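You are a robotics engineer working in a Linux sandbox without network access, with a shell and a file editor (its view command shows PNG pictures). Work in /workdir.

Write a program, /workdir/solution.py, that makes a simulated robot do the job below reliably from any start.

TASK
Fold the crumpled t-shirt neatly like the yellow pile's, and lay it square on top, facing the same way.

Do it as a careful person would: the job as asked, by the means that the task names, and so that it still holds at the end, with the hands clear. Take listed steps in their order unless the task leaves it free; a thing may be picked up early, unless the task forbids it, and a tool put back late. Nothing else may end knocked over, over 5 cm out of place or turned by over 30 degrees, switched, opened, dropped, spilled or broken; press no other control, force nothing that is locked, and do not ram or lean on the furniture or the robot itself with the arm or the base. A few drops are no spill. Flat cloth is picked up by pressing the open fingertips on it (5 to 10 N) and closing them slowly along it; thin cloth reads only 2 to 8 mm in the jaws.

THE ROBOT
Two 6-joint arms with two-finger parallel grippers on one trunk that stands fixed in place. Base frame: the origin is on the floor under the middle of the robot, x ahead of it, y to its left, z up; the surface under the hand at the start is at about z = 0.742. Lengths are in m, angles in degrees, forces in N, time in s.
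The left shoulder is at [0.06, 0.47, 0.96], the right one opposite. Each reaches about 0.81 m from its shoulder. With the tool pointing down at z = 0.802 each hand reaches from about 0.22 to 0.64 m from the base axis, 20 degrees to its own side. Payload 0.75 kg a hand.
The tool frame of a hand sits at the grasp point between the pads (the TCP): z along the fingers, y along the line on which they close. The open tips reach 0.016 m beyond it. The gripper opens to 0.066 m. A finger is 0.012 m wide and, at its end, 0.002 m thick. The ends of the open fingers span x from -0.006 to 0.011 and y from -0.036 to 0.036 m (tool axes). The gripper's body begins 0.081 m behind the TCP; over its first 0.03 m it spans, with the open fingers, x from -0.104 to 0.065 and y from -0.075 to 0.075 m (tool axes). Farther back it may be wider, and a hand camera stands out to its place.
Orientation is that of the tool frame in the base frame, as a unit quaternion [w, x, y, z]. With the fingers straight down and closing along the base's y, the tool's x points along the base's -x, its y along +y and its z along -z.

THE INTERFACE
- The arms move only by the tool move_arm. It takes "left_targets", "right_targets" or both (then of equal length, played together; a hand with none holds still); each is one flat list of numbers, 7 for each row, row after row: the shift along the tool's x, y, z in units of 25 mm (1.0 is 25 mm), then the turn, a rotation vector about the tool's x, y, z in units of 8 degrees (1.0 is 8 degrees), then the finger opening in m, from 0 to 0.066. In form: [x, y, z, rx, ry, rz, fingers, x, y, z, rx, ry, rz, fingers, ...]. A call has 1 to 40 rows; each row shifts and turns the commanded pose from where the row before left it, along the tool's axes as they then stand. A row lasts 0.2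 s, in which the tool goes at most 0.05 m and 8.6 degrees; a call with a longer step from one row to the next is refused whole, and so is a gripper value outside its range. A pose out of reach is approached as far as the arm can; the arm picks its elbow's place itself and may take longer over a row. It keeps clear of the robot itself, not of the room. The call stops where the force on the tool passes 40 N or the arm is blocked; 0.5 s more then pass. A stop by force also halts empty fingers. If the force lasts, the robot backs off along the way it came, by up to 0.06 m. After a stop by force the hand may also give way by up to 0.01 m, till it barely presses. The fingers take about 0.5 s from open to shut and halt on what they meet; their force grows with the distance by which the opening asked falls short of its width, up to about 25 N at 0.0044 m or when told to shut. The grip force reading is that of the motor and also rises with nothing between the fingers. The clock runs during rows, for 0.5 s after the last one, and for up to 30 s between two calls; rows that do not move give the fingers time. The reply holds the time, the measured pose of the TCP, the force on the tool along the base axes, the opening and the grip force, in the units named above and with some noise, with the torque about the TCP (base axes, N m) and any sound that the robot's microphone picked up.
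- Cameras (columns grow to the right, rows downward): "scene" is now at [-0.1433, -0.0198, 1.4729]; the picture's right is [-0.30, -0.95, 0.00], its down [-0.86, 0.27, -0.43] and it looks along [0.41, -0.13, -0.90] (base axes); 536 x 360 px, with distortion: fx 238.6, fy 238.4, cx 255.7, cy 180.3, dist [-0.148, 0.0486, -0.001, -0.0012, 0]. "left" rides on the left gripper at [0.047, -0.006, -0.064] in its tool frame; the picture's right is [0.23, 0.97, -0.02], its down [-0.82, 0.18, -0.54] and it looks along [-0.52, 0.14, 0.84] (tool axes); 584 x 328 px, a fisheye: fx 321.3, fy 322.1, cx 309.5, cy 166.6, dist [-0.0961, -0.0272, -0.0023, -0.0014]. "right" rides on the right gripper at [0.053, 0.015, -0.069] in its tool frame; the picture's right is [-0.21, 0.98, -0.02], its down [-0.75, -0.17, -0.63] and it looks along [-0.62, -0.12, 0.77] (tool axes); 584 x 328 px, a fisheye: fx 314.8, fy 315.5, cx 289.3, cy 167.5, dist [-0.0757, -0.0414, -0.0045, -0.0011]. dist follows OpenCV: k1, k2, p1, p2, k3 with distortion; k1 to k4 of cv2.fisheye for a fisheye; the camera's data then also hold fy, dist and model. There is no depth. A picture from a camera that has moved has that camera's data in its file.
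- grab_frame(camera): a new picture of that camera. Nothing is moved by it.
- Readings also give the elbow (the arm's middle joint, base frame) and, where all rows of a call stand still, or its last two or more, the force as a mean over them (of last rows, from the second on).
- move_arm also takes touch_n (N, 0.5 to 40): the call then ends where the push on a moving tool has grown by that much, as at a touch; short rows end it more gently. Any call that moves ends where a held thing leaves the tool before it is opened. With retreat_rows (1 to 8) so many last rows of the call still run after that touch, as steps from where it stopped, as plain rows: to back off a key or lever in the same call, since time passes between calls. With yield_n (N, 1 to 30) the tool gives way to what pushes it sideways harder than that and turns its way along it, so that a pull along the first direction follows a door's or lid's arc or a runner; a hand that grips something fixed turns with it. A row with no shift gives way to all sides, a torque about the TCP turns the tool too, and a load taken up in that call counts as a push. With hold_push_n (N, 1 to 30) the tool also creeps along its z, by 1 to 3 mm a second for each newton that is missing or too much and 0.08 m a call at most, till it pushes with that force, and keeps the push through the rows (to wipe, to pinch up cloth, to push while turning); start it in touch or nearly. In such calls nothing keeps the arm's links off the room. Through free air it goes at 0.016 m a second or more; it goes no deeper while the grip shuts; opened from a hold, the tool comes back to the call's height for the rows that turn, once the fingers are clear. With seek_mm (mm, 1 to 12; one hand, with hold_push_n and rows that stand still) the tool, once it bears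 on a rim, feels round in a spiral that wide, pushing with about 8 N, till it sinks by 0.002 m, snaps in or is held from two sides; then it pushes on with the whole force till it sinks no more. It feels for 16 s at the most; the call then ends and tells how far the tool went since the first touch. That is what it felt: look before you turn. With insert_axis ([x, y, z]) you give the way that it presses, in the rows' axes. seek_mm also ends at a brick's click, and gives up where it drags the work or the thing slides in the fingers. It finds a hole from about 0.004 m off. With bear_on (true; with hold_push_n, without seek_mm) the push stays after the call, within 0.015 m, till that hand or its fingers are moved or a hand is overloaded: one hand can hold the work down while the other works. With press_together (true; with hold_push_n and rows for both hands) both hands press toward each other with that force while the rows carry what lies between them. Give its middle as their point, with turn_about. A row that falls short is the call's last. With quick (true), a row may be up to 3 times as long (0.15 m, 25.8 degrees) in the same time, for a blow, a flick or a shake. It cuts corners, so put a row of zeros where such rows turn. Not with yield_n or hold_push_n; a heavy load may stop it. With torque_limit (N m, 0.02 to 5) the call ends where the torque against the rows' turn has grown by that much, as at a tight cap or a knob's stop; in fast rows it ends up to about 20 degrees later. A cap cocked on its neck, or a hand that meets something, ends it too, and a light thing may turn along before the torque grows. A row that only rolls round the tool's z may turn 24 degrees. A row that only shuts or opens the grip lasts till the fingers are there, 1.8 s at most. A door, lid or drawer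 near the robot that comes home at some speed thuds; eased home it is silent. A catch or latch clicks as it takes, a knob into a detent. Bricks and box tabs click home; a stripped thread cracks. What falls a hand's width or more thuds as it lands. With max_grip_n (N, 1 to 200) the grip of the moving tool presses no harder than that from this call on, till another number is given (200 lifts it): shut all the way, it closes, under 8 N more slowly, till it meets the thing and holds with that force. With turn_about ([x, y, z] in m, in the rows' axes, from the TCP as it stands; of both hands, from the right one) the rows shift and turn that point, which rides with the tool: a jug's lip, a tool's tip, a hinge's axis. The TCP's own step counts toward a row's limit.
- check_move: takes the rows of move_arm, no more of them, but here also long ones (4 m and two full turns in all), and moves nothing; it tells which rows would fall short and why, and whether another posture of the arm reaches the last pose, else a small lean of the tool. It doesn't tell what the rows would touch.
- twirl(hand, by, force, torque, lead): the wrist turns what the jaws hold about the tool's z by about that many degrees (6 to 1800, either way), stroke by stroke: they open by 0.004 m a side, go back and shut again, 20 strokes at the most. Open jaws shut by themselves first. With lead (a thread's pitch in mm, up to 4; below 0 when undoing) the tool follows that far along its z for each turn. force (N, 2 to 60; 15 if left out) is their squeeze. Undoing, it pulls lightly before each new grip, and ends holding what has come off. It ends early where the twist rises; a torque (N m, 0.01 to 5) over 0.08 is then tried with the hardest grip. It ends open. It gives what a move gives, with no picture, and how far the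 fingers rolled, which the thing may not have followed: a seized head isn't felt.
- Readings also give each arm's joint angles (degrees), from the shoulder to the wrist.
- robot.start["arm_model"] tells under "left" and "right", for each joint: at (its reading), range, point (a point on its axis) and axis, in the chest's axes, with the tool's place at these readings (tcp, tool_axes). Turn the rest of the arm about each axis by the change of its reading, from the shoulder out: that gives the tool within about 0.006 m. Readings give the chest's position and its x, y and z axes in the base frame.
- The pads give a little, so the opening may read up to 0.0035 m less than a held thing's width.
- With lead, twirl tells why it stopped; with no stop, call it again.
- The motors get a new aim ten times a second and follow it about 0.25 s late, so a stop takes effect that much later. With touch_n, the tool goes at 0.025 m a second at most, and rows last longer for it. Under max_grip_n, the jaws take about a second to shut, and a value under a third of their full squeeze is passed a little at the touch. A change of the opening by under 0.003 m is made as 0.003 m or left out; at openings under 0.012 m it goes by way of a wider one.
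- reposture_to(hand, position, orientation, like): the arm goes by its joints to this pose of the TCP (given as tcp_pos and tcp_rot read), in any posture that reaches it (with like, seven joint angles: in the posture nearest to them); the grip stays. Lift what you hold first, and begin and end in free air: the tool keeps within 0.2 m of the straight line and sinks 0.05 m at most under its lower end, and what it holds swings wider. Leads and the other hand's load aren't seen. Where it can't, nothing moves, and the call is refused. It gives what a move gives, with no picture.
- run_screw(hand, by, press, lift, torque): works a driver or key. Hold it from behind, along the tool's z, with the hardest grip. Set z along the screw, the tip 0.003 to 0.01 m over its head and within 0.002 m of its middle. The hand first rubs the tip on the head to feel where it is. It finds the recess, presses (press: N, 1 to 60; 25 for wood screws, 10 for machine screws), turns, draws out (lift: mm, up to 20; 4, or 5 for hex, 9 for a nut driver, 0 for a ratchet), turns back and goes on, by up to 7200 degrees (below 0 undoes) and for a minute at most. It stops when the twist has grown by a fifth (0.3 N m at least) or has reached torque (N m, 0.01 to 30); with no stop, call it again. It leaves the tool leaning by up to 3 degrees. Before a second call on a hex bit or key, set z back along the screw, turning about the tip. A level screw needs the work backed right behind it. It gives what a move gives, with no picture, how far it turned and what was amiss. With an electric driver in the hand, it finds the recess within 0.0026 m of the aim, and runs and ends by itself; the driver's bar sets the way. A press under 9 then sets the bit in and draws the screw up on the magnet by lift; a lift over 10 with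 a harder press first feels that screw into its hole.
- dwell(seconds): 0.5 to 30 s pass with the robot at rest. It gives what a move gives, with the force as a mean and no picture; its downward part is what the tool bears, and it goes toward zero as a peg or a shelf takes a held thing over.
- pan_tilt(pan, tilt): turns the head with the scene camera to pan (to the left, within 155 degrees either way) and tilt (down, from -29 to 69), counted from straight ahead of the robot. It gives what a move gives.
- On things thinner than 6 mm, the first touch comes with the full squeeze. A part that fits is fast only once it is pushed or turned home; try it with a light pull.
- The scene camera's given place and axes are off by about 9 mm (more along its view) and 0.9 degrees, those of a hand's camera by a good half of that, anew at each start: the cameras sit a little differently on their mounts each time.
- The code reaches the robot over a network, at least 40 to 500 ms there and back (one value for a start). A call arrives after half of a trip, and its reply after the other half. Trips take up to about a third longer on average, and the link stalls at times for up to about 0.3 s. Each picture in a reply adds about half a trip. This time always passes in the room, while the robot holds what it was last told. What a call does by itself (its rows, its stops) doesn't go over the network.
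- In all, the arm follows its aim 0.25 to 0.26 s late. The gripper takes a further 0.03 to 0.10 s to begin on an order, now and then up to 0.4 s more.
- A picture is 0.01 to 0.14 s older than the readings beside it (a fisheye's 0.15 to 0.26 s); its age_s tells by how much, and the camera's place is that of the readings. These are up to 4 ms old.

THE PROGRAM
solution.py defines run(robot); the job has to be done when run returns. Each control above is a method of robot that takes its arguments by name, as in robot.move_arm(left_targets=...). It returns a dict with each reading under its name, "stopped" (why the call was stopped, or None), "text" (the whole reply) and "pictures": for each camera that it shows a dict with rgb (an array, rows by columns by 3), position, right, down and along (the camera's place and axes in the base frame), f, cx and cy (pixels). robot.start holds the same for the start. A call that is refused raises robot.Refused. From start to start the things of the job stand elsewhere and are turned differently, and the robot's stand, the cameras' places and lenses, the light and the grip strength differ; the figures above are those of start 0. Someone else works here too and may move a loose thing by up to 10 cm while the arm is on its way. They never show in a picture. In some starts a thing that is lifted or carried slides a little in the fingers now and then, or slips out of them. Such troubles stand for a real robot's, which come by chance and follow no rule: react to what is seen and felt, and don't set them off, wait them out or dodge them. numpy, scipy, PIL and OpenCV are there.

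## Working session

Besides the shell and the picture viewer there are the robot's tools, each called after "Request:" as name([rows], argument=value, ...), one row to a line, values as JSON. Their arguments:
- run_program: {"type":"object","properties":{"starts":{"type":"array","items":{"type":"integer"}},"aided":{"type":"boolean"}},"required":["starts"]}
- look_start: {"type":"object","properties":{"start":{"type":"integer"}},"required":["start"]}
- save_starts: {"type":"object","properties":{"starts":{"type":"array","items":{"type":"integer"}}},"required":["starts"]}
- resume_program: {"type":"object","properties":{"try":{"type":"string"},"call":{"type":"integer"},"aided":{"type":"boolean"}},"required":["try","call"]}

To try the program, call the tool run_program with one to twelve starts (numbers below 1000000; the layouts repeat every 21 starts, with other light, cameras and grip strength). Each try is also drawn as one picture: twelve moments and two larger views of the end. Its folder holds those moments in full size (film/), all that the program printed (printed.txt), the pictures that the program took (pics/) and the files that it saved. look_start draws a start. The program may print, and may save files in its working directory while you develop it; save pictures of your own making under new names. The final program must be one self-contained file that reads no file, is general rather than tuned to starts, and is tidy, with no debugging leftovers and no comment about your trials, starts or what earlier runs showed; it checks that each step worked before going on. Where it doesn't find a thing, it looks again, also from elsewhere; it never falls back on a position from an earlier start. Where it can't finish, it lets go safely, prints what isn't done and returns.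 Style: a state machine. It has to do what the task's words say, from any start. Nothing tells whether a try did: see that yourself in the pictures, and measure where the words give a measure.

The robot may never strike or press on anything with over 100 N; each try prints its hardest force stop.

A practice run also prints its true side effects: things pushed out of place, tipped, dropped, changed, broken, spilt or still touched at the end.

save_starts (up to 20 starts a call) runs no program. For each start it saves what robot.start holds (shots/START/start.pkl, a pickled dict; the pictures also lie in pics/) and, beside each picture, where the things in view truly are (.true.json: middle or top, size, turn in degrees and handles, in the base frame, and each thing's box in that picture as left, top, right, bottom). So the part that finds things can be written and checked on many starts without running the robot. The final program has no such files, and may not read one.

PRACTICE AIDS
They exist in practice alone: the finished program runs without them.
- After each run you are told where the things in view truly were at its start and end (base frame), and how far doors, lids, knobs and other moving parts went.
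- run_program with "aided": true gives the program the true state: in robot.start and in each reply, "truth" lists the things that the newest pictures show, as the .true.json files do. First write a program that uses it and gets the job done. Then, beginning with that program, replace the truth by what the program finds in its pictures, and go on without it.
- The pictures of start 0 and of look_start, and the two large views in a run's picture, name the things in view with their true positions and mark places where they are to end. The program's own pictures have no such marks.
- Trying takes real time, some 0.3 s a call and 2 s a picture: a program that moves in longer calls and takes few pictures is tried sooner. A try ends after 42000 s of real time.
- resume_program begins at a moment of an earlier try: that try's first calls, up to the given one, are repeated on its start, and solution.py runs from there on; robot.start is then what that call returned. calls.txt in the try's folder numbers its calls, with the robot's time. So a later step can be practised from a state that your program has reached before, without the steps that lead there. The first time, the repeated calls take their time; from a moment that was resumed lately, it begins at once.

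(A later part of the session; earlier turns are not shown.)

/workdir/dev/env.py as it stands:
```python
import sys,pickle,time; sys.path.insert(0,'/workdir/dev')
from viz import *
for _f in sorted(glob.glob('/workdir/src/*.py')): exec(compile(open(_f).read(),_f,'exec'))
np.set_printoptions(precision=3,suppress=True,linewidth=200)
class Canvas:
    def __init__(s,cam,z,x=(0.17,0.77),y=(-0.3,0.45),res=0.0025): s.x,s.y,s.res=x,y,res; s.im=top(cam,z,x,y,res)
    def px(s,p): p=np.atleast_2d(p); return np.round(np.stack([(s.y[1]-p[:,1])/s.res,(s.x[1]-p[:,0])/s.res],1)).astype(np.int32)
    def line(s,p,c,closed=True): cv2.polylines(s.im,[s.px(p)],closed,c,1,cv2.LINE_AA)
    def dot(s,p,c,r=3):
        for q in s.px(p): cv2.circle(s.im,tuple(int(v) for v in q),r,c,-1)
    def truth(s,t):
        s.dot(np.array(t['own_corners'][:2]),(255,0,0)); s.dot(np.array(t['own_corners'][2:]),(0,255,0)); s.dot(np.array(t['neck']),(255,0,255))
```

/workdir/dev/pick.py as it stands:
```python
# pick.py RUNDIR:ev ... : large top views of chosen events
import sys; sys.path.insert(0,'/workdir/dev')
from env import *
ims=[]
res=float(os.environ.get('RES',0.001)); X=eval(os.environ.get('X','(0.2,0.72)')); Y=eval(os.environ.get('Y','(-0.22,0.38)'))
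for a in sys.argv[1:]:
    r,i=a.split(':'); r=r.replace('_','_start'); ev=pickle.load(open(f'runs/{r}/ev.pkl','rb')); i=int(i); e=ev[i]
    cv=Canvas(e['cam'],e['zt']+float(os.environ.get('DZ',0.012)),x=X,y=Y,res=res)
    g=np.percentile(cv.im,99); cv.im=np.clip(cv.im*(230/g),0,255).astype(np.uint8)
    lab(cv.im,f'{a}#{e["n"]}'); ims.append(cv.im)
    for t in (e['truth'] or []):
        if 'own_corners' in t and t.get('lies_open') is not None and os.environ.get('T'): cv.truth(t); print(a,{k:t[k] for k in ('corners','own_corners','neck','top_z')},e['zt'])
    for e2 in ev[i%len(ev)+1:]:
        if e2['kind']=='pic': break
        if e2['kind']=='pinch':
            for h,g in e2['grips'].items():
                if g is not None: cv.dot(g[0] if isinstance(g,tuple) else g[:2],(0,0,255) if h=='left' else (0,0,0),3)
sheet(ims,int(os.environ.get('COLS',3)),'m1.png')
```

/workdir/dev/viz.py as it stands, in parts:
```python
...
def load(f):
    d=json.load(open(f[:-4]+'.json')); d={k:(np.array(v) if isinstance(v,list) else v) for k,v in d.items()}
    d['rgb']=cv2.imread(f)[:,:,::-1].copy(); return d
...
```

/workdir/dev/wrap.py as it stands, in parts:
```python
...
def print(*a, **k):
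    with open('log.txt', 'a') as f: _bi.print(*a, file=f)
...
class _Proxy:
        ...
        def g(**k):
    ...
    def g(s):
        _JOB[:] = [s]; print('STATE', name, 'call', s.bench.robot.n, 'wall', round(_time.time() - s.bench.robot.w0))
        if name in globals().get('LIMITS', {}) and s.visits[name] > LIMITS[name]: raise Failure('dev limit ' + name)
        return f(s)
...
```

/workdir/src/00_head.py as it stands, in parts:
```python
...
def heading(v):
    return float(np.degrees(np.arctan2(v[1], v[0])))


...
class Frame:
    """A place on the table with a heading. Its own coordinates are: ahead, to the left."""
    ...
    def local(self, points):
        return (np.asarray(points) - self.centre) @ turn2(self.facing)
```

View /workdir/m1.png

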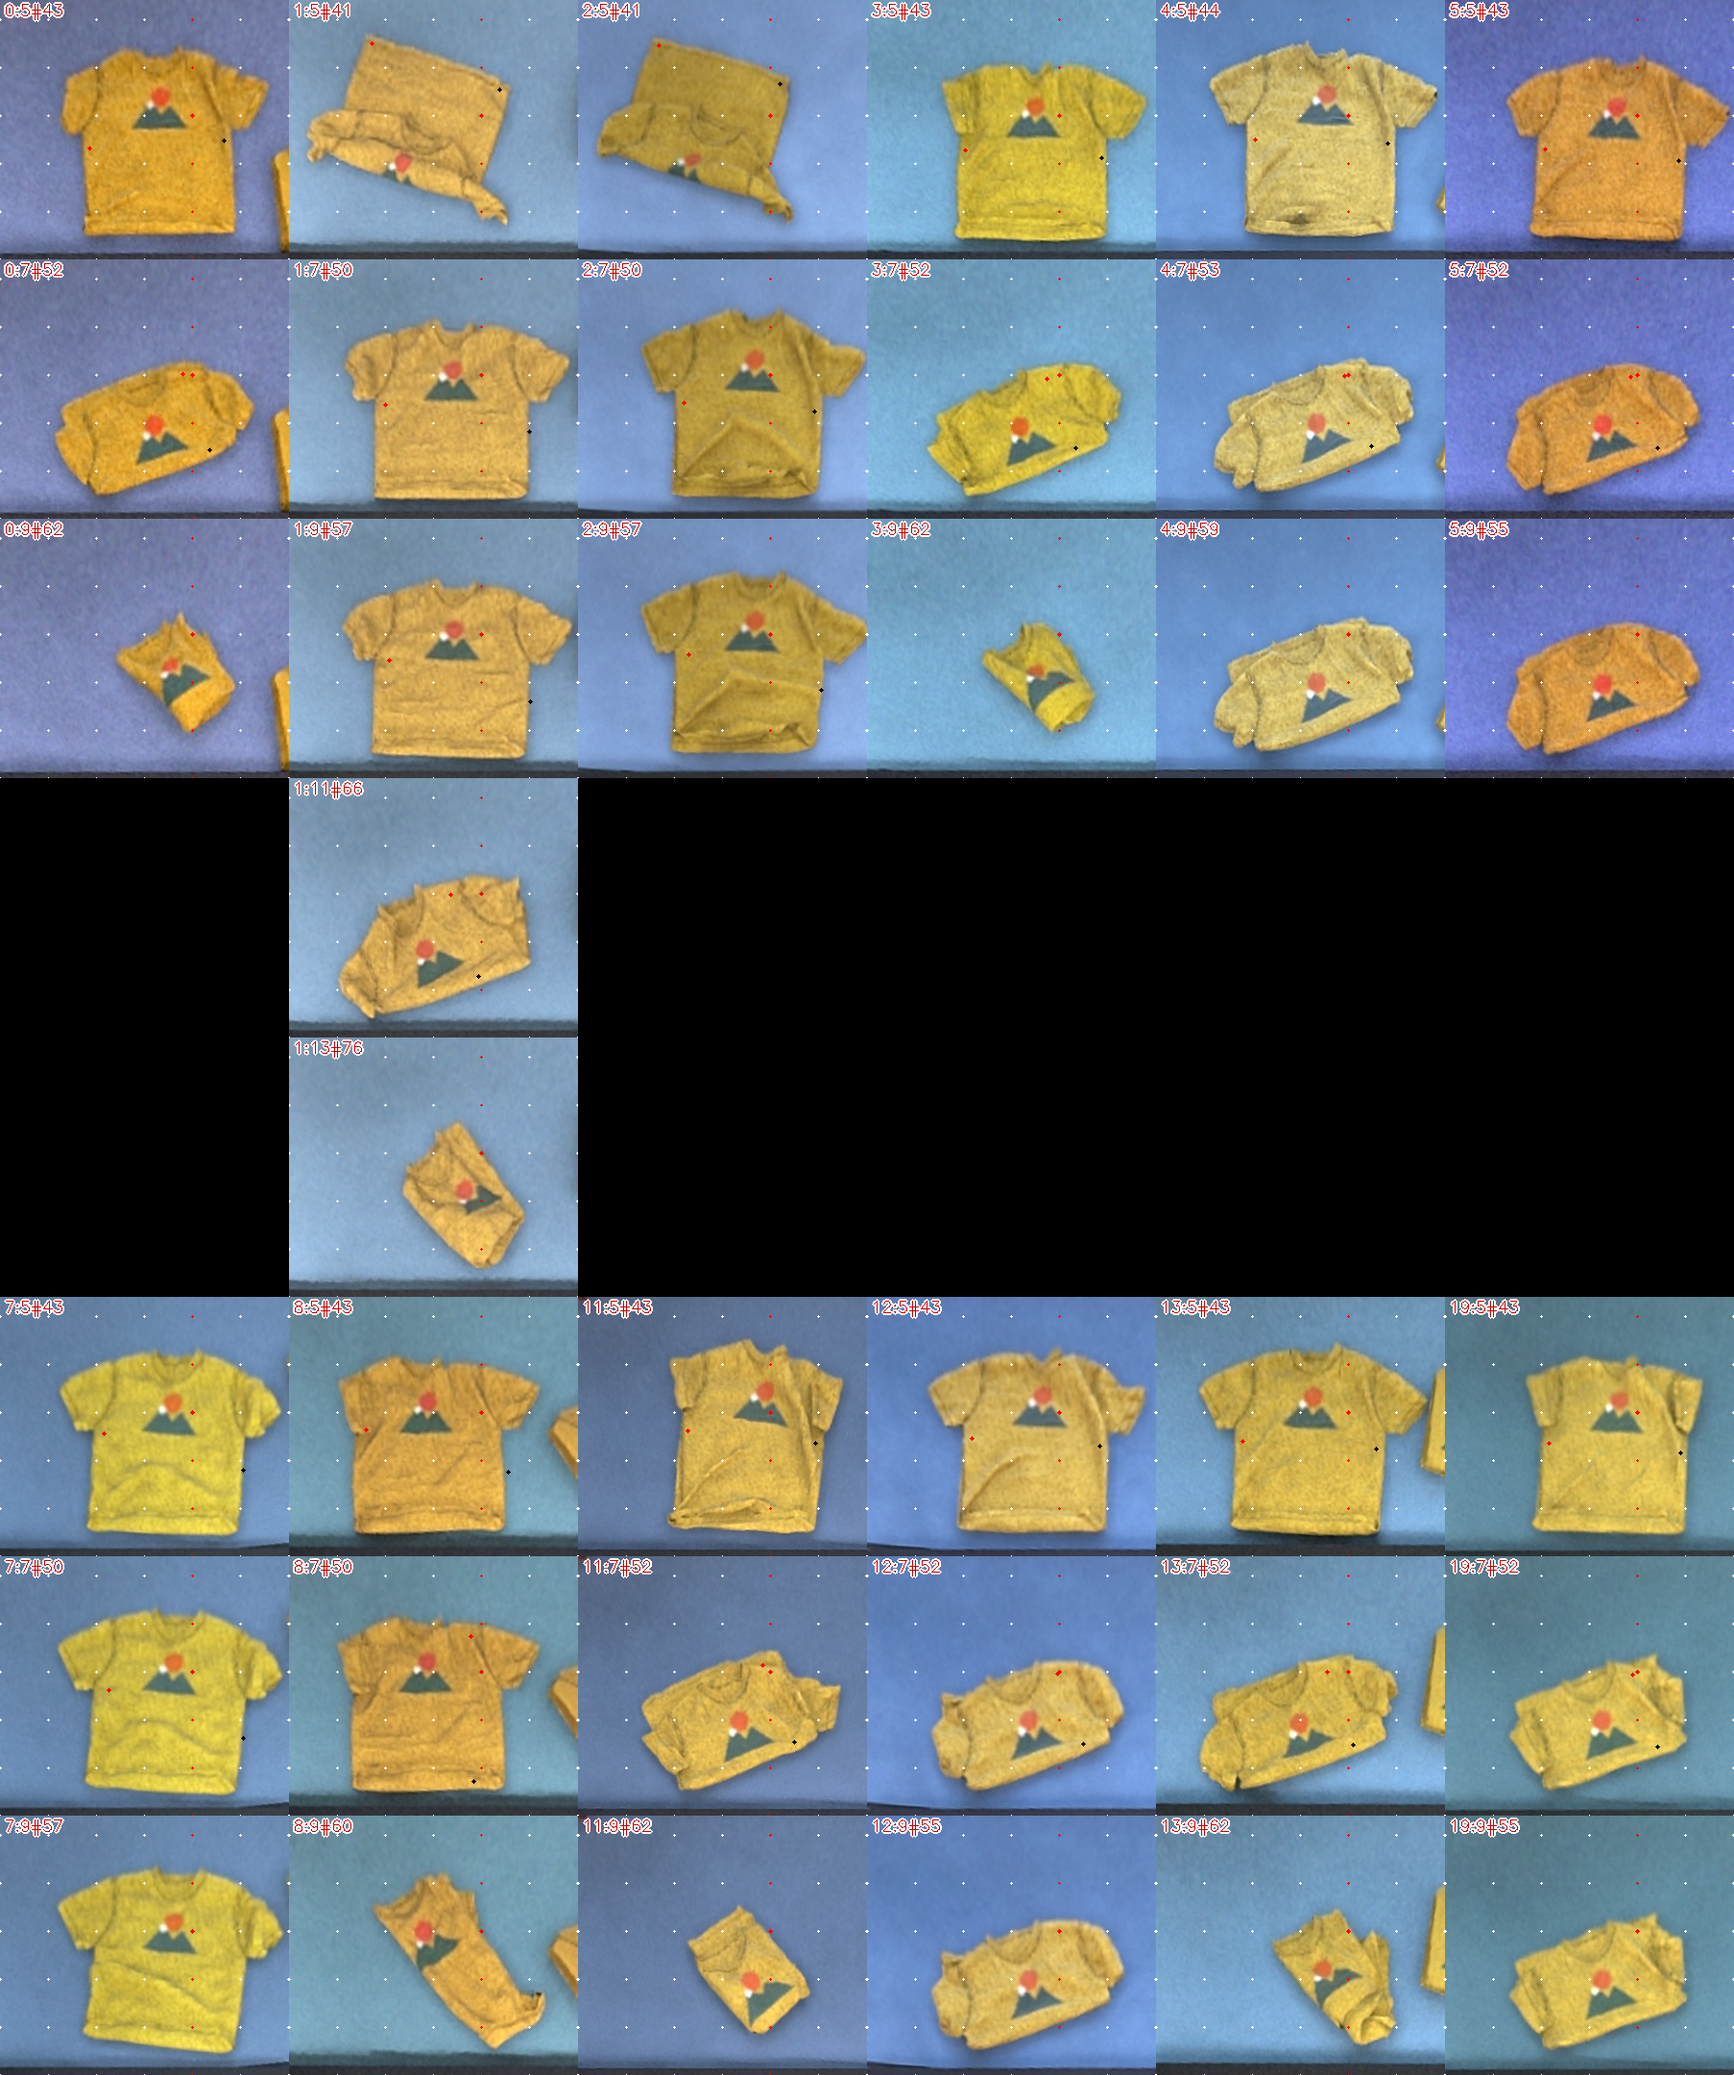

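```bash
cd /workdir
cat dev/end.py; ls runs/032_start0/film; python3 - <<'EOF'
import cv2,glob
for f in glob.glob('/workdir/runs/032_start0/film/*'): print(f,cv2.imread(f).shape)
print(cv2.imread('/workdir/runs/032_start0/film.png').shape)
EOF
```

```text
import sys; sys.path.insert(0,'/workdir/dev')
from viz import *
ims=[]
for r in sys.argv[1:]:
    a=cv2.imread(sorted(glob.glob(f'runs/{r}/film/*.png'))[-1]); f=cv2.imread(f'runs/{r}/film.png')
    ims+=[cv2.resize(a[110:290,130:490],(800,400),interpolation=cv2.INTER_CUBIC),f[600:,640:]]
sheet(ims,2,'m1.png')
00_0s.png
01_6s.png
02_12s.png
03_17s.png
04_25s.png
05_38s.png
06_57s.png
07_72s.png
08_84s.png
09_94s.png
10_119s.png
11_119s.png
/workdir/runs/032_start0/film/10_119s.png (400, 640, 3)
/workdir/runs/032_start0/film/11_119s.png (400, 640, 3)
/workdir/runs/032_start0/film/01_6s.png (400, 640, 3)
/workdir/runs/032_start0/film/08_84s.png (400, 640, 3)
/workdir/runs/032_start0/film/06_57s.png (400, 640, 3)
/workdir/runs/032_start0/film/03_17s.png (400, 640, 3)
/workdir/runs/032_start0/film/00_0s.png (400, 640, 3)
/workdir/runs/032_start0/film/07_72s.png (400, 640, 3)
/workdir/runs/032_start0/film/04_25s.png (400, 640, 3)
/workdir/runs/032_start0/film/09_94s.png (400, 640, 3)
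/workdir/runs/032_start0/film/02_12s.png (400, 640, 3)
/workdir/runs/032_start0/film/05_38s.png (400, 640, 3)
(1000, 1280, 3)
```

View /workdir/runs/032_start0/film.png

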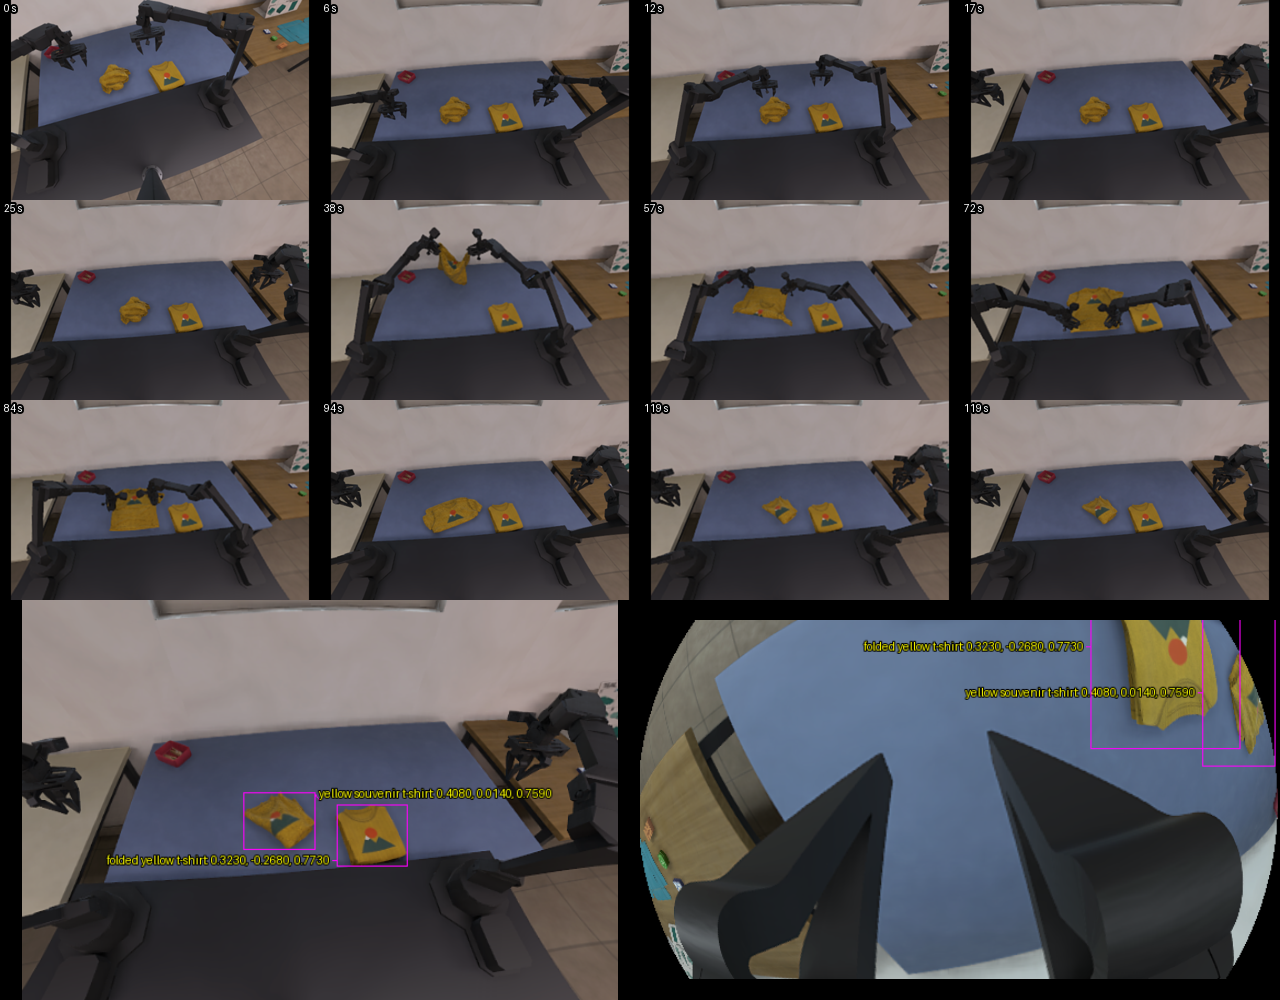

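```bash
cd /workdir && for s in 0 3 11 13; do echo "== $s"; sed -n '/STATE fold_sides/,/STATE assess/p' runs/032_start$s/log.txt | grep -A5 hold_push | cut -c1-170; done; for s in 1 2; do echo "== $s"; sed -n '/STATE spread_by_hem/,/STATE assess/p' runs/032_start$s/log.txt | grep -B3 -A2 hold_push | cut -c1-170; done; sed -n '/STATE fold_sides/,$p' runs/032_start4/log.txt | cut -c1-330; for s in 0 7 8; do sed -n '/STATE fold_in_half/,/STATE assess/p' runs/030_start$s/log.txt | grep -A2 hold_push | cut -c1-170; done; RES=0.0008 DZ=0.025 X='(0.24,0.6)' Y='(-0.15,0.21)' COLS=4 T=1 python3 dev/pick.py 032_0:9 032_3:9 032_11:9 032_13:9 030_0:23 030_7:29 030_8:19 025_4:1
```

```text
== 0
  #56 t=105.6 w=1207 rows=6 {'hold_push_n': 6} 
       l goal [ 0.506  0.021  0.751 -5.315 20.   ] err [-4. -2. -3.] F [-1.8, 0.6, 7.1] w 0.0072 3.0 J [50, 63, 0, 44, -16, 59, 50]
       r goal [ 0.35  -0.04   0.75  19.685 14.   ] err [-7.  3. -2.] F [0.0, 0.9, 7.2] w 0.0044 24.7 J [61, 42, 0, 86, -13, 42, 50]
  #57 t=108.5 w=1288 rows=11  
       l goal [ 0.574 -0.032  1.092 10.386  0.   ] err [  1.  -6. -33.] F [3.8, -4.2, 0.7] w 0.0032 23.3 J [44, 47, 0, 31, 0, 49, 55]
       r goal [ 0.432 -0.131  1.092 35.386  0.   ] err [  3.  -2. -23.] F [-0.4, 0.0, -1.3] w 0.0042 25.3 J [43, 32, 0, 38, 0, 106, 8]
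== 3
  #56 t=96.4 w=1131 rows=6 {'hold_push_n': 6} 
       l goal [ 0.5    0.02   0.686 -2.006 18.   ] err [-3.  2. 59.] F [4.7, -3.7, 9.6] w 0.0046 3.7 J [50, 55, 0, 64, -23, 39, 65]
       r goal [ 0.343 -0.038  0.705 22.994 14.   ] err [ 1.  5. 38.] F [2.8, 3.0, 8.5] w 0.0066 4.9 J [60, 41, 0, 89, -14, 38, 48]
  #57 t=99.6 w=1182 rows=12  
       l goal [ 0.569 -0.035  1.088 13.664  0.   ] err [ -1.  -6. -47.] F [-0.3, -1.0, -1.8] w 0.0022 33.3 J [45, 47, 0, 33, 0, 50, 59]
       r goal [ 0.437 -0.128  1.088 38.664  0.   ] err [ -3.   7. -17.] F [1.8, 2.0, 0.3] w 0.0061 3.8 J [43, 35, 0, 33, 0, 108, 4]
== 11
  #56 t=112.0 w=1262 rows=6 {'hold_push_n': 6} 
       l goal [ 0.516  0.017  0.755 -7.707 24.   ] err [-2. -4. -3.] F [-2.8, 0.8, 6.8] w 0.0025 3.3 J [50, 61, 0, 49, -20, 53, 52]
       r goal [ 0.351 -0.05   0.755 22.293 14.   ] err [ 2.  1. -3.] F [-0.7, -1.2, 7.1] w 0.0028 23.7 J [58, 39, 0, 91, -13, 39, 45]
  #57 t=114.9 w=1330 rows=11  
       l goal [ 0.576 -0.03   1.099  6.037  0.   ] err [  0.  -4. -32.] F [1.4, -3.1, 0.0] w 0.0022 3.5 J [44, 42, 0, 38, 0, 45, 50]
       r goal [ 0.43  -0.133  1.099 36.037  0.   ] err [  1.   3. -24.] F [0.9, 0.9, -0.5] w 0.0025 23.9 J [42, 31, 0, 39, 0, 106, 6]
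== 13
  #56 t=100.7 w=1149 rows=6 {'hold_push_n': 6} 
       l goal [ 0.5    0.046  0.734  4.169 16.   ] err [-2. -0.  3.] F [-1.5, 2.6, 6.6] w 0.0041 8.2 J [48, 61, 0, 50, -15, 60, 58]
       r goal [ 0.346 -0.008  0.735 19.169 14.   ] err [-2. -3. -1.] F [-0.5, -2.5, 8.2] w 0.0022 31.3 J [62, 46, 0, 81, -14, 44, 52]
  #57 t=103.5 w=1210 rows=11  
       l goal [ 0.572 -0.033  1.082 19.061  0.   ] err [ -1.  -3. -36.] F [1.3, -1.2, -0.3] w 0.0037 7.7 J [44, 43, 0, 39, 0, 46, 63]
       r goal [ 0.434 -0.13   1.082 34.061  0.   ] err [ -0.   1. -12.] F [-1.3, -2.0, -2.0] w 0.0019 31.0 J [42, 31, 0, 40, 0, 106, 8]
== 1
  #37 t=59.8 w=566 rows=2  
       l goal [  0.65    0.224   0.75  -49.925  20.   ] err [-4. -8. -4.] F [-2.1, 0.8, 4.4] w 0.0344 0.0 J [20, 62, 0, 48, 13, 54, -36]
       r goal [ 0.557 -0.041  0.746 35.075 22.   ] err [-6. -0. -2.] F [-3.4, -3.7, 3.8] w 0.0347 0.1 J [42, 62, 0, 47, -3, 50, 8]
  #38 t=66.5 w=694 rows=6 {'hold_push_n': 6} 
       l goal [  0.65    0.224   0.75  -49.925  20.   ] err [-1. -6. -4.] F [-2.8, 1.5, 6.5] w 0.0 22.6 J [20, 62, 0, 47, 13, 54, -36]
       r goal [ 0.557 -0.041  0.746 35.075 22.   ] err [-5.  5. -3.] F [-4.1, -2.5, 7.4] w 0.0043 4.3 J [42, 63, 0, 45, -3, 50, 8]
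--
  #44 t=75.9 w=731 rows=2  
       l goal [  0.649   0.225   0.752 -44.939  18.   ] err [-1.  6. -6.] F [-0.2, 0.5, 3.3] w 0.035 0.1 J [20, 62, 0, 47, 9, 56, -28]
       r goal [ 0.553 -0.04   0.75  35.061 22.   ] err [-1.  0. -5.] F [-0.3, 0.6, 0.9] w 0.0353 0.0 J [42, 63, 0, 46, -4, 50, 8]
  #45 t=78.6 w=778 rows=6 {'hold_push_n': 6} 
       l goal [  0.649   0.225   0.752 -44.939  18.   ] err [-0. -0. -6.] F [-3.2, 1.4, 6.5] w 0.0028 32.9 J [20, 62, 0, 46, 9, 56, -28]
       r goal [ 0.553 -0.04   0.75  35.061 22.   ] err [ 1.  5. -7.] F [-4.6, -3.9, 8.3] w 0.0031 33.0 J [42, 64, 0, 44, -3, 50, 8]
== 2
  #37 t=57.8 w=481 rows=2  
       l goal [  0.645   0.24    0.752 -47.168  18.   ] err [ -1.  -3. -13.] F [2.1, -0.6, 5.1] w 0.0348 0.1 J [18, 63, 0, 46, 11, 56, -34]
       r goal [ 0.568 -0.023  0.752 27.832 30.   ] err [-2. -5. -5.] F [-5.4, -4.8, 6.8] w 0.035 0.0 J [44, 62, 0, 50, -13, 41, 24]
  #38 t=61.0 w=533 rows=6 {'hold_push_n': 6} 
       l goal [  0.645   0.24    0.752 -47.168  18.   ] err [  1.  -5. -14.] F [-5.8, 1.4, 7.1] w 0.0 25.5 J [18, 63, 0, 46, 12, 56, -34]
       r goal [ 0.568 -0.023  0.752 27.832 30.   ] err [-1.  2. -4.] F [-3.0, -3.6, 7.6] w 0.0023 33.3 J [44, 63, 0, 48, -12, 41, 23]
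--
  #44 t=71.1 w=572 rows=2  
       l goal [  0.643   0.232   0.748 -42.44   16.   ] err [ 1.  3. -5.] F [0.9, 0.6, 0.5] w 0.035 0.0 J [19, 64, 0, 44, 7, 58, -26]
       r goal [ 0.566 -0.019  0.752 32.56  30.   ] err [-1. -3. -5.] F [-3.7, -3.3, 4.4] w 0.0355 0.1 J [44, 62, 0, 51, -9, 39, 16]
  #45 t=77.8 w=700 rows=6 {'hold_push_n': 6} 
       l goal [  0.643   0.232   0.748 -42.44   16.   ] err [  4.  -4. -10.] F [-4.0, 0.5, 6.3] w 0.0023 5.1 J [20, 65, 0, 42, 7, 59, -26]
       r goal [ 0.566 -0.019  0.752 32.56  30.   ] err [ 4.  2. -5.] F [-2.7, -2.2, 7.9] w 0.0029 33.3 J [43, 63, 0, 48, -8, 39, 16]
STATE fold_sides call 53 wall 1160
  pinch {'left': array([ 0.498,  0.008,  0.738, -9.05 , 22.   ,  0.035,  0.   ]), 'right': array([ 0.352, -0.048,  0.738, 20.95 , 14.   ,  0.035,  0.   ])} () {}
  #54 t=103.8 w=1161 rows=8 {'quick': True} ['right hand out of reach, approached as far as the arm can: row 8 (row 8: the arm would meet the other arm; short by 0.011 m and 0.0 degrees)']
       l goal [ 0.498  0.008  0.838 -9.05  22.   ] err [ -6.   5. -16.] F [-2.2, 2.8, -0.5] w 0.0352 0.0 J [51, 54, 0, 48, -16, 64, 47]
       r goal [ 0.352 -0.048  0.838 20.95  14.   ] err [ -3. -20.  -4.] F [-0.4, -1.2, 0.3] w 0.0347 0.1 J [57, 29, 0, 90, -10, 51, 43]
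  #55 t=104.8 w=1162 rows=2  ['left hand out of reach, approached as far as the arm can: row 1 (row 1: the arm would meet the other arm; short by 0.024 m and 1.0 degrees)']
       l goal [ 0.498  0.008  0.768 -9.05  22.   ] err [-4.  3. 53.] F [-1.7, 2.6, 1.2] w 0.0352 0.1 J [51, 55, 0, 47, -16, 64, 47]
       r goal [ 0.352 -0.048  0.768 20.95  14.   ] err [  1. -10.  33.] F [-1.6, -2.3, 1.2] w 0.0347 0.1 J [58, 34, 0, 90, -12, 46, 44]
  #56 t=106.0 w=1163 rows=9  ['left hand out of reach, approached as far as the arm can: row 3 (row 3: the arm would meet the other arm; short by 0.01 m and 0.0 degrees)']
       l goal [ 0.5    0.006  0.688 -9.05  22.   ] err [ -2.   2. 102.] F [1.6, 0.0, 0.9] w 0.0352 0.0 J [51, 56, 0, 50, -17, 57, 49]
       r goal [ 0.35  -0.041  0.708 20.95  14.   ] err [  4. -10.  63.] F [-0.8, -2.3, 1.2] w 0.0347 0.0 J [58, 38, 0, 90, -12, 42, 45]
fold_sides: a move fell short (out of reach)
STATE recover call 56 wall 1163
STATE assess call 56 wall 1163
  #57 t=106.9 w=1164 rows=10 {'quick': True} ['right hand out of reach, approached as far as the arm can: row 1 (row 1: the arm would meet the other arm; short by 0.024 m and 0.0 degrees)']
       l goal [0.27 0.52 1.04 0.   0.  ] err [ 219. -507. -229.] F [0.1, -0.2, -0.6] w 0.0352 0.1 J [51, 56, 0, 46, -16, 64, 48]
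       r goal [ 0.27 -0.6   1.06  0.    0.  ] err [  77.  547. -275.] F [0.3, 0.1, -1.5] w 0.0347 0.1 J [58, 36, 0, 89, -12, 46, 45]
assess: a move fell short (out of reach)
STATE recover call 57 wall 1164
STATE assess call 57 wall 1164
  #58 t=109.7 w=1165 rows=10 {'quick': True} 
       l goal [0.27 0.52 1.04 0.   0.  ] err [ 2. 11.  1.] F [1.7, 0.7, 1.3] w 0.0352 0.0 J [-19, -26, 0, 116, 3, 90, -19]
       r goal [ 0.27 -0.6   1.06  0.    0.  ] err [ 2.  4. -5.] F [-1.2, 0.0, -1.0] w 0.0347 0.1 J [-32, -20, 0, 108, 2, 93, -32]
  picture 9 call #59 look/_bp2
STATE fold_sides call 59 wall 1166
The shirt is not folded on the pile: dev limit fold_sides.
  #116 t=237.2 w=1994 rows=6 {'hold_push_n': 6} 
       l goal [ 0.484  0.088  0.748 17.87   0.   ] err [-3. -2. -2.] F [-0.6, -0.3, 6.4] w 0.0068 21.3 J [42, 60, 0, 48, 0, 72, 59]
       r goal [ 0.379  0.05   0.747 17.87  30.   ] err [0. 8. 6.] F [0.1, 1.9, 8.9] w 0.0068 17.5 J [67, 54, 0, 65, -33, 44, 69]
  #136 t=291.0 w=2430 rows=6 {'hold_push_n': 6} 
       l goal [ 0.49   0.058  0.752 17.545  0.   ] err [1. 1. 1.] F [-0.5, 1.9, 6.2] w 0.0 21.2 J [43, 61, 0, 45, 0, 70, 61]
       r goal [ 0.391  0.023  0.754 17.545 30.   ] err [ 1.  2. -5.] F [-1.5, -1.8, 7.6] w 0.0084 4.3 J [63, 50, 0, 76, -36, 38, 70]
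--
  #143 t=306.4 w=2533 rows=6 {'hold_push_n': 6} 
       l goal [ 0.491  0.052  0.755 16.368  0.   ] err [ 1.  0. -4.] F [2.3, -2.8, 6.9] w 0.0018 32.6 J [44, 61, 0, 45, 0, 68, 60]
       r goal [ 0.384  0.021  0.753 16.368 30.   ] err [ 5.  0. -4.] F [-1.6, -2.0, 7.9] w 0.008 7.6 J [64, 49, 0, 76, -36, 39, 73]
  #99 t=209.5 w=1837 rows=6 {'hold_push_n': 6} 
       l goal [ 0.486  0.122  0.737 19.345  0.   ] err [-2. -1. -3.] F [0.0, 1.8, 7.1] w 0.0082 5.3 J [39, 56, 0, 60, 0, 65, 58]
       r goal [ 0.388  0.082  0.744 19.345 30.   ] err [-5.  6. -5.] F [-2.4, -0.4, 7.6] w 0.0078 6.9 J [67, 62, 0, 51, -29, 49, 62]
032_0:9 {'corners': [[0.294, 0.004, 0.762], [0.384, -0.089, 0.759], [0.539, 0.02, 0.76], [0.452, 0.158, 0.746]], 'own_corners': [[0.502, -0.031, 0.749], [0.377, -0.003, 0.758], [0.401, 0.074, 0.756], [0.495, -0.012, 0.743]], 'neck': [0.494, 0.095, 0.745], 'top_z': 0.794} 0.7424723417320219
032_3:9 {'corners': [[0.291, 0.013, 0.762], [0.365, -0.073, 0.756], [0.519, 0.037, 0.743], [0.441, 0.161, 0.746]], 'own_corners': [[0.508, 0.022, 0.739], [0.397, -0.021, 0.747], [0.392, 0.093, 0.748], [0.456, 0.001, 0.738]], 'neck': [0.478, 0.107, 0.739], 'top_z': 0.79} 0.73767112069224
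032_11:9 {'corners': [[0.285, 0.038, 0.763], [0.362, -0.08, 0.764], [0.554, 0.064, 0.752], [0.473, 0.174, 0.761]], 'own_corners': [[0.518, 0.073, 0.75], [0.514, 0.087, 0.753], [0.362, 0.06, 0.77], [0.419, -0.028, 0.749]], 'neck': [0.464, 0.111, 0.759], 'top_z': 0.782} 0.748974735148344
032_13:9 {'corners': [[0.255, -0.029, 0.752], [0.306, -0.103, 0.733], [0.536, 0.026, 0.748], [0.475, 0.158, 0.74]], 'own_corners': [[0.478, -0.081, 0.742], [0.278, -0.09, 0.76], [0.412, 0.094, 0.748], [0.467, -0.04, 0.733]], 'neck': [0.491, 0.109, 0.734], 'top_z': 0.785} 0.7315727984984004
030_0:23 {'corners': [[0.293, 0.09, 0.757], [0.431, -0.081, 0.762], [0.556, 0.017, 0.752], [0.432, 0.176, 0.75]], 'own_corners': [[0.359, 0.083, 0.746], [0.429, 0.112, 0.744], [0.37, 0.046, 0.771], [0.424, 0.104, 0.749]], 'neck': [0.352, 0.125, 0.746], 'top_z': 0.777} 0.7422754858427542
030_7:29 {'corners': [[0.283, 0.12, 0.786], [0.41, -0.053, 0.766], [0.538, 0.055, 0.765], [0.43, 0.183, 0.764]], 'own_corners': [[0.322, 0.122, 0.759], [0.426, 0.128, 0.75], [0.373, 0.088, 0.785], [0.419, 0.11, 0.751]], 'neck': [0.317, 0.128, 0.785], 'top_z': 0.805} 0.7477719280857025
030_8:19 {'corners': [[0.279, 0.062, 0.749], [0.423, -0.066, 0.742], [0.555, 0.026, 0.752], [0.441, 0.19, 0.738]], 'own_corners': [[0.338, 0.089, 0.739], [0.431, 0.145, 0.736], [0.374, 0.079, 0.765], [0.396, 0.129, 0.733]], 'neck': [0.347, 0.13, 0.734], 'top_z': 0.774} 0.7329819811167866
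025_4:1 {'corners': [[0.269, 0.081, 0.744], [0.434, -0.055, 0.746], [0.541, 0.084, 0.751], [0.396, 0.21, 0.755]], 'own_corners': [[0.328, 0.097, 0.746], [0.404, 0.159, 0.74], [0.359, 0.081, 0.752], [0.413, 0.134, 0.752]], 'neck': [0.325, 0.149, 0.739], 'top_z': 0.779} 0.737578717940776
```

View /workdir/m1.png

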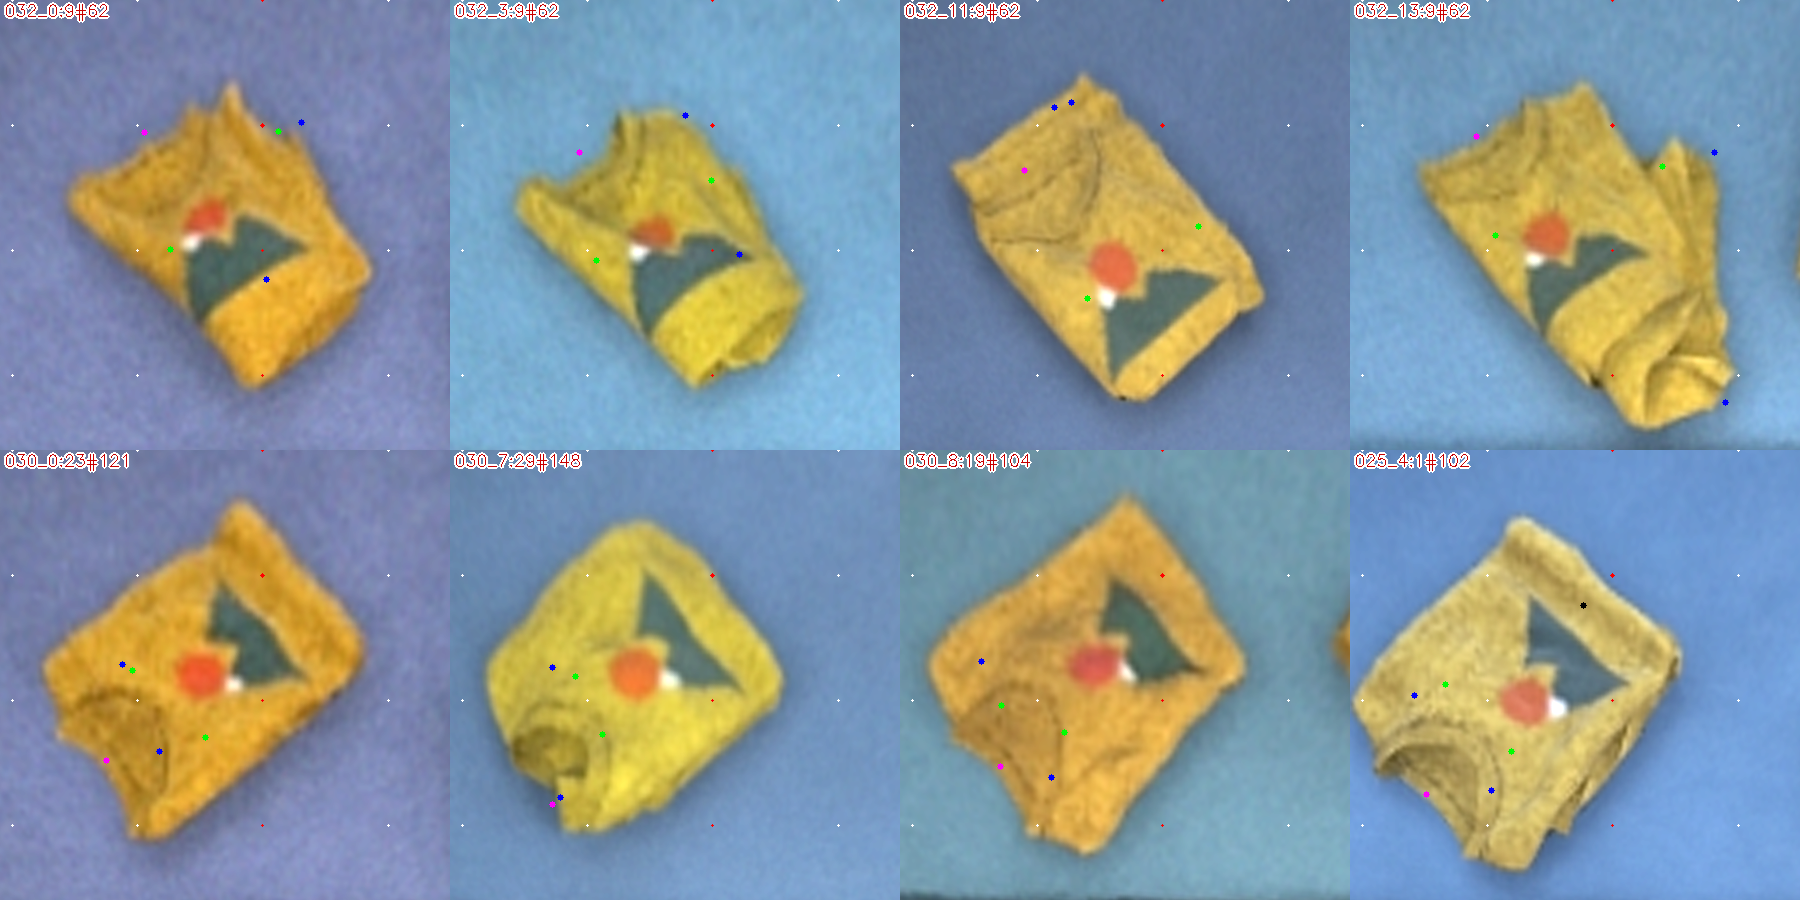

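```bash
cd /workdir && cat > /tmp/a.py <<'EOF'
import sys; sys.path.insert(0,'/workdir/dev')
from env import *
for s in (0,1,2,3,4,5,7,8,11,12,13,19):
    ev=pickle.load(open(f'runs/032_start{s}/ev.pkl','rb'))
    e=ev[3]; t=[t for t in e['truth'] if 'own_corners' in t][0]; g=ev[4]['grips']; H=np.array(t['own_corners'][:2])[:,:2]; H=H[np.argsort(-H[:,1])]
    f=heading(H[0]-H[1])-90
    print(s,'hem grips rel corners L',Frame(H[0],f).local(g['left'][0]),'R',Frame(H[1],f).local(g['right'][0]),'width',np.linalg.norm(H[0]-H[1]).round(3),e['off'])
for s in (0,3,4,5,11,12,13,19):
    ev=pickle.load(open(f'runs/032_start{s}/ev.pkl','rb'))
    t=[t for t in ev[5]['truth'] if 'own_corners' in t][0]; g=ev[6]['grips']; H=np.array(t['own_corners'][:2])[:,:2]; H=H[np.argsort(-H[:,1])]
    F=Frame(H.mean(0),heading(H[0]-H[1])-90); a=f"flat: waist grips {F.local(g['left'][0])} {F.local(g['right'][0])} neck {F.local(t['neck'][:2])}"
    t=[t for t in ev[7]['truth'] if 'own_corners' in t][0]; g=ev[8]['grips']; H=np.array(t['own_corners'][:2])[:,:2]; H=H[np.argsort(-H[:,1])]
    F=Frame(H.mean(0),heading(H[0]-H[1])-90)
    print(s,a,'| half: L',F.local(g['left'][0]),'R',F.local(g['right'][0]),'neck',F.local(t['neck'][:2]),round(F.facing))
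EOF
python3 /tmp/a.py; RES=0.0011 DZ=0.01 X='(0.22,0.6)' Y='(-0.18,0.32)' COLS=4 T=1 python3 dev/pick.py 032_{0,3,4,5,11,12,13,19}:7 >/dev/null
```

```text
0 hem grips rel corners L [-0.009 -0.021] R [-0.012  0.021] width 0.32 {'left': array([-0.004,  0.001]), 'right': array([ 0.005, -0.005])}
1 hem grips rel corners L [-0.012 -0.023] R [-0.011  0.016] width 0.315 {'left': array([0.002, 0.002]), 'right': array([-0.003,  0.001])}
2 hem grips rel corners L [-0.016 -0.018] R [-0.014  0.021] width 0.314 {'left': array([-0.008, -0.008]), 'right': array([0.003, 0.001])}
3 hem grips rel corners L [-0.01  -0.014] R [-0.01   0.021] width 0.309 {'left': array([-0.002, -0.   ]), 'right': array([-0.   ,  0.003])}
4 hem grips rel corners L [-0.014 -0.014] R [-0.012  0.021] width 0.304 {'left': array([-0.001, -0.003]), 'right': array([-0.002,  0.002])}
5 hem grips rel corners L [-0.017 -0.022] R [-0.015  0.019] width 0.315 {'left': array([-0.004, -0.003]), 'right': array([-0.   ,  0.002])}
7 hem grips rel corners L [-0.011 -0.018] R [-0.009  0.018] width 0.305 {'left': array([ 0.002, -0.003]), 'right': array([0.002, 0.005])}
8 hem grips rel corners L [-0.011 -0.016] R [-0.01  0.02] width 0.317 {'left': array([-0.003, -0.001]), 'right': array([-0.001,  0.   ])}
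11 hem grips rel corners L [-0.007 -0.02 ] R [-0.015  0.017] width 0.318 {'left': array([ 0.003, -0.003]), 'right': array([-0.001,  0.006])}
12 hem grips rel corners L [-0.013 -0.018] R [-0.016  0.022] width 0.313 {'left': array([-0.002, -0.004]), 'right': array([-0.   ,  0.003])}
13 hem grips rel corners L [-0.008 -0.012] R [-0.009  0.015] width 0.295 {'left': array([-0.001, -0.004]), 'right': array([0.002, 0.007])}
19 hem grips rel corners L [-0.014 -0.02 ] R [-0.019  0.018] width 0.32 {'left': array([-0.002,  0.002]), 'right': array([0.001, 0.001])}
0 flat: waist grips [0.153 0.143] [ 0.167 -0.136] neck [ 0.344 -0.001] | half: L [ 0.003 -0.11 ] R [-0.164 -0.122] neck [ 0.015 -0.021] 16
3 flat: waist grips [0.151 0.141] [ 0.139 -0.144] neck [0.293 0.   ] | half: L [ 0.016 -0.095] R [-0.139 -0.098] neck [0.041 0.   ] 22
4 flat: waist grips [0.171 0.128] [ 0.159 -0.147] neck [ 0.34  -0.025] | half: L [-0.016 -0.1  ] R [-0.172 -0.104] neck [ 0.008 -0.001] 19
5 flat: waist grips [0.135 0.132] [ 0.122 -0.145] neck [ 0.324 -0.008] | half: L [ 0.012 -0.1  ] R [-0.145 -0.108] neck [ 0.03  -0.008] 18
11 flat: waist grips [0.182 0.105] [ 0.151 -0.162] neck [ 0.312 -0.054] | half: L [-0.008 -0.121] R [-0.182 -0.129] neck [-0.013 -0.023] 20
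12 flat: waist grips [0.159 0.126] [ 0.146 -0.141] neck [ 0.303 -0.026] | half: L [-0.009 -0.109] R [-0.164 -0.119] neck [ 0.018 -0.02 ] 17
13 flat: waist grips [0.162 0.132] [ 0.153 -0.147] neck [ 0.349 -0.015] | half: L [-0.006 -0.104] R [-0.168 -0.114] neck [-0.001 -0.007] 16
19 flat: waist grips [0.156 0.129] [ 0.137 -0.146] neck [ 0.323 -0.023] | half: L [-0.022 -0.087] R [-0.18  -0.087] neck [ 0.011 -0.   ] 20
```

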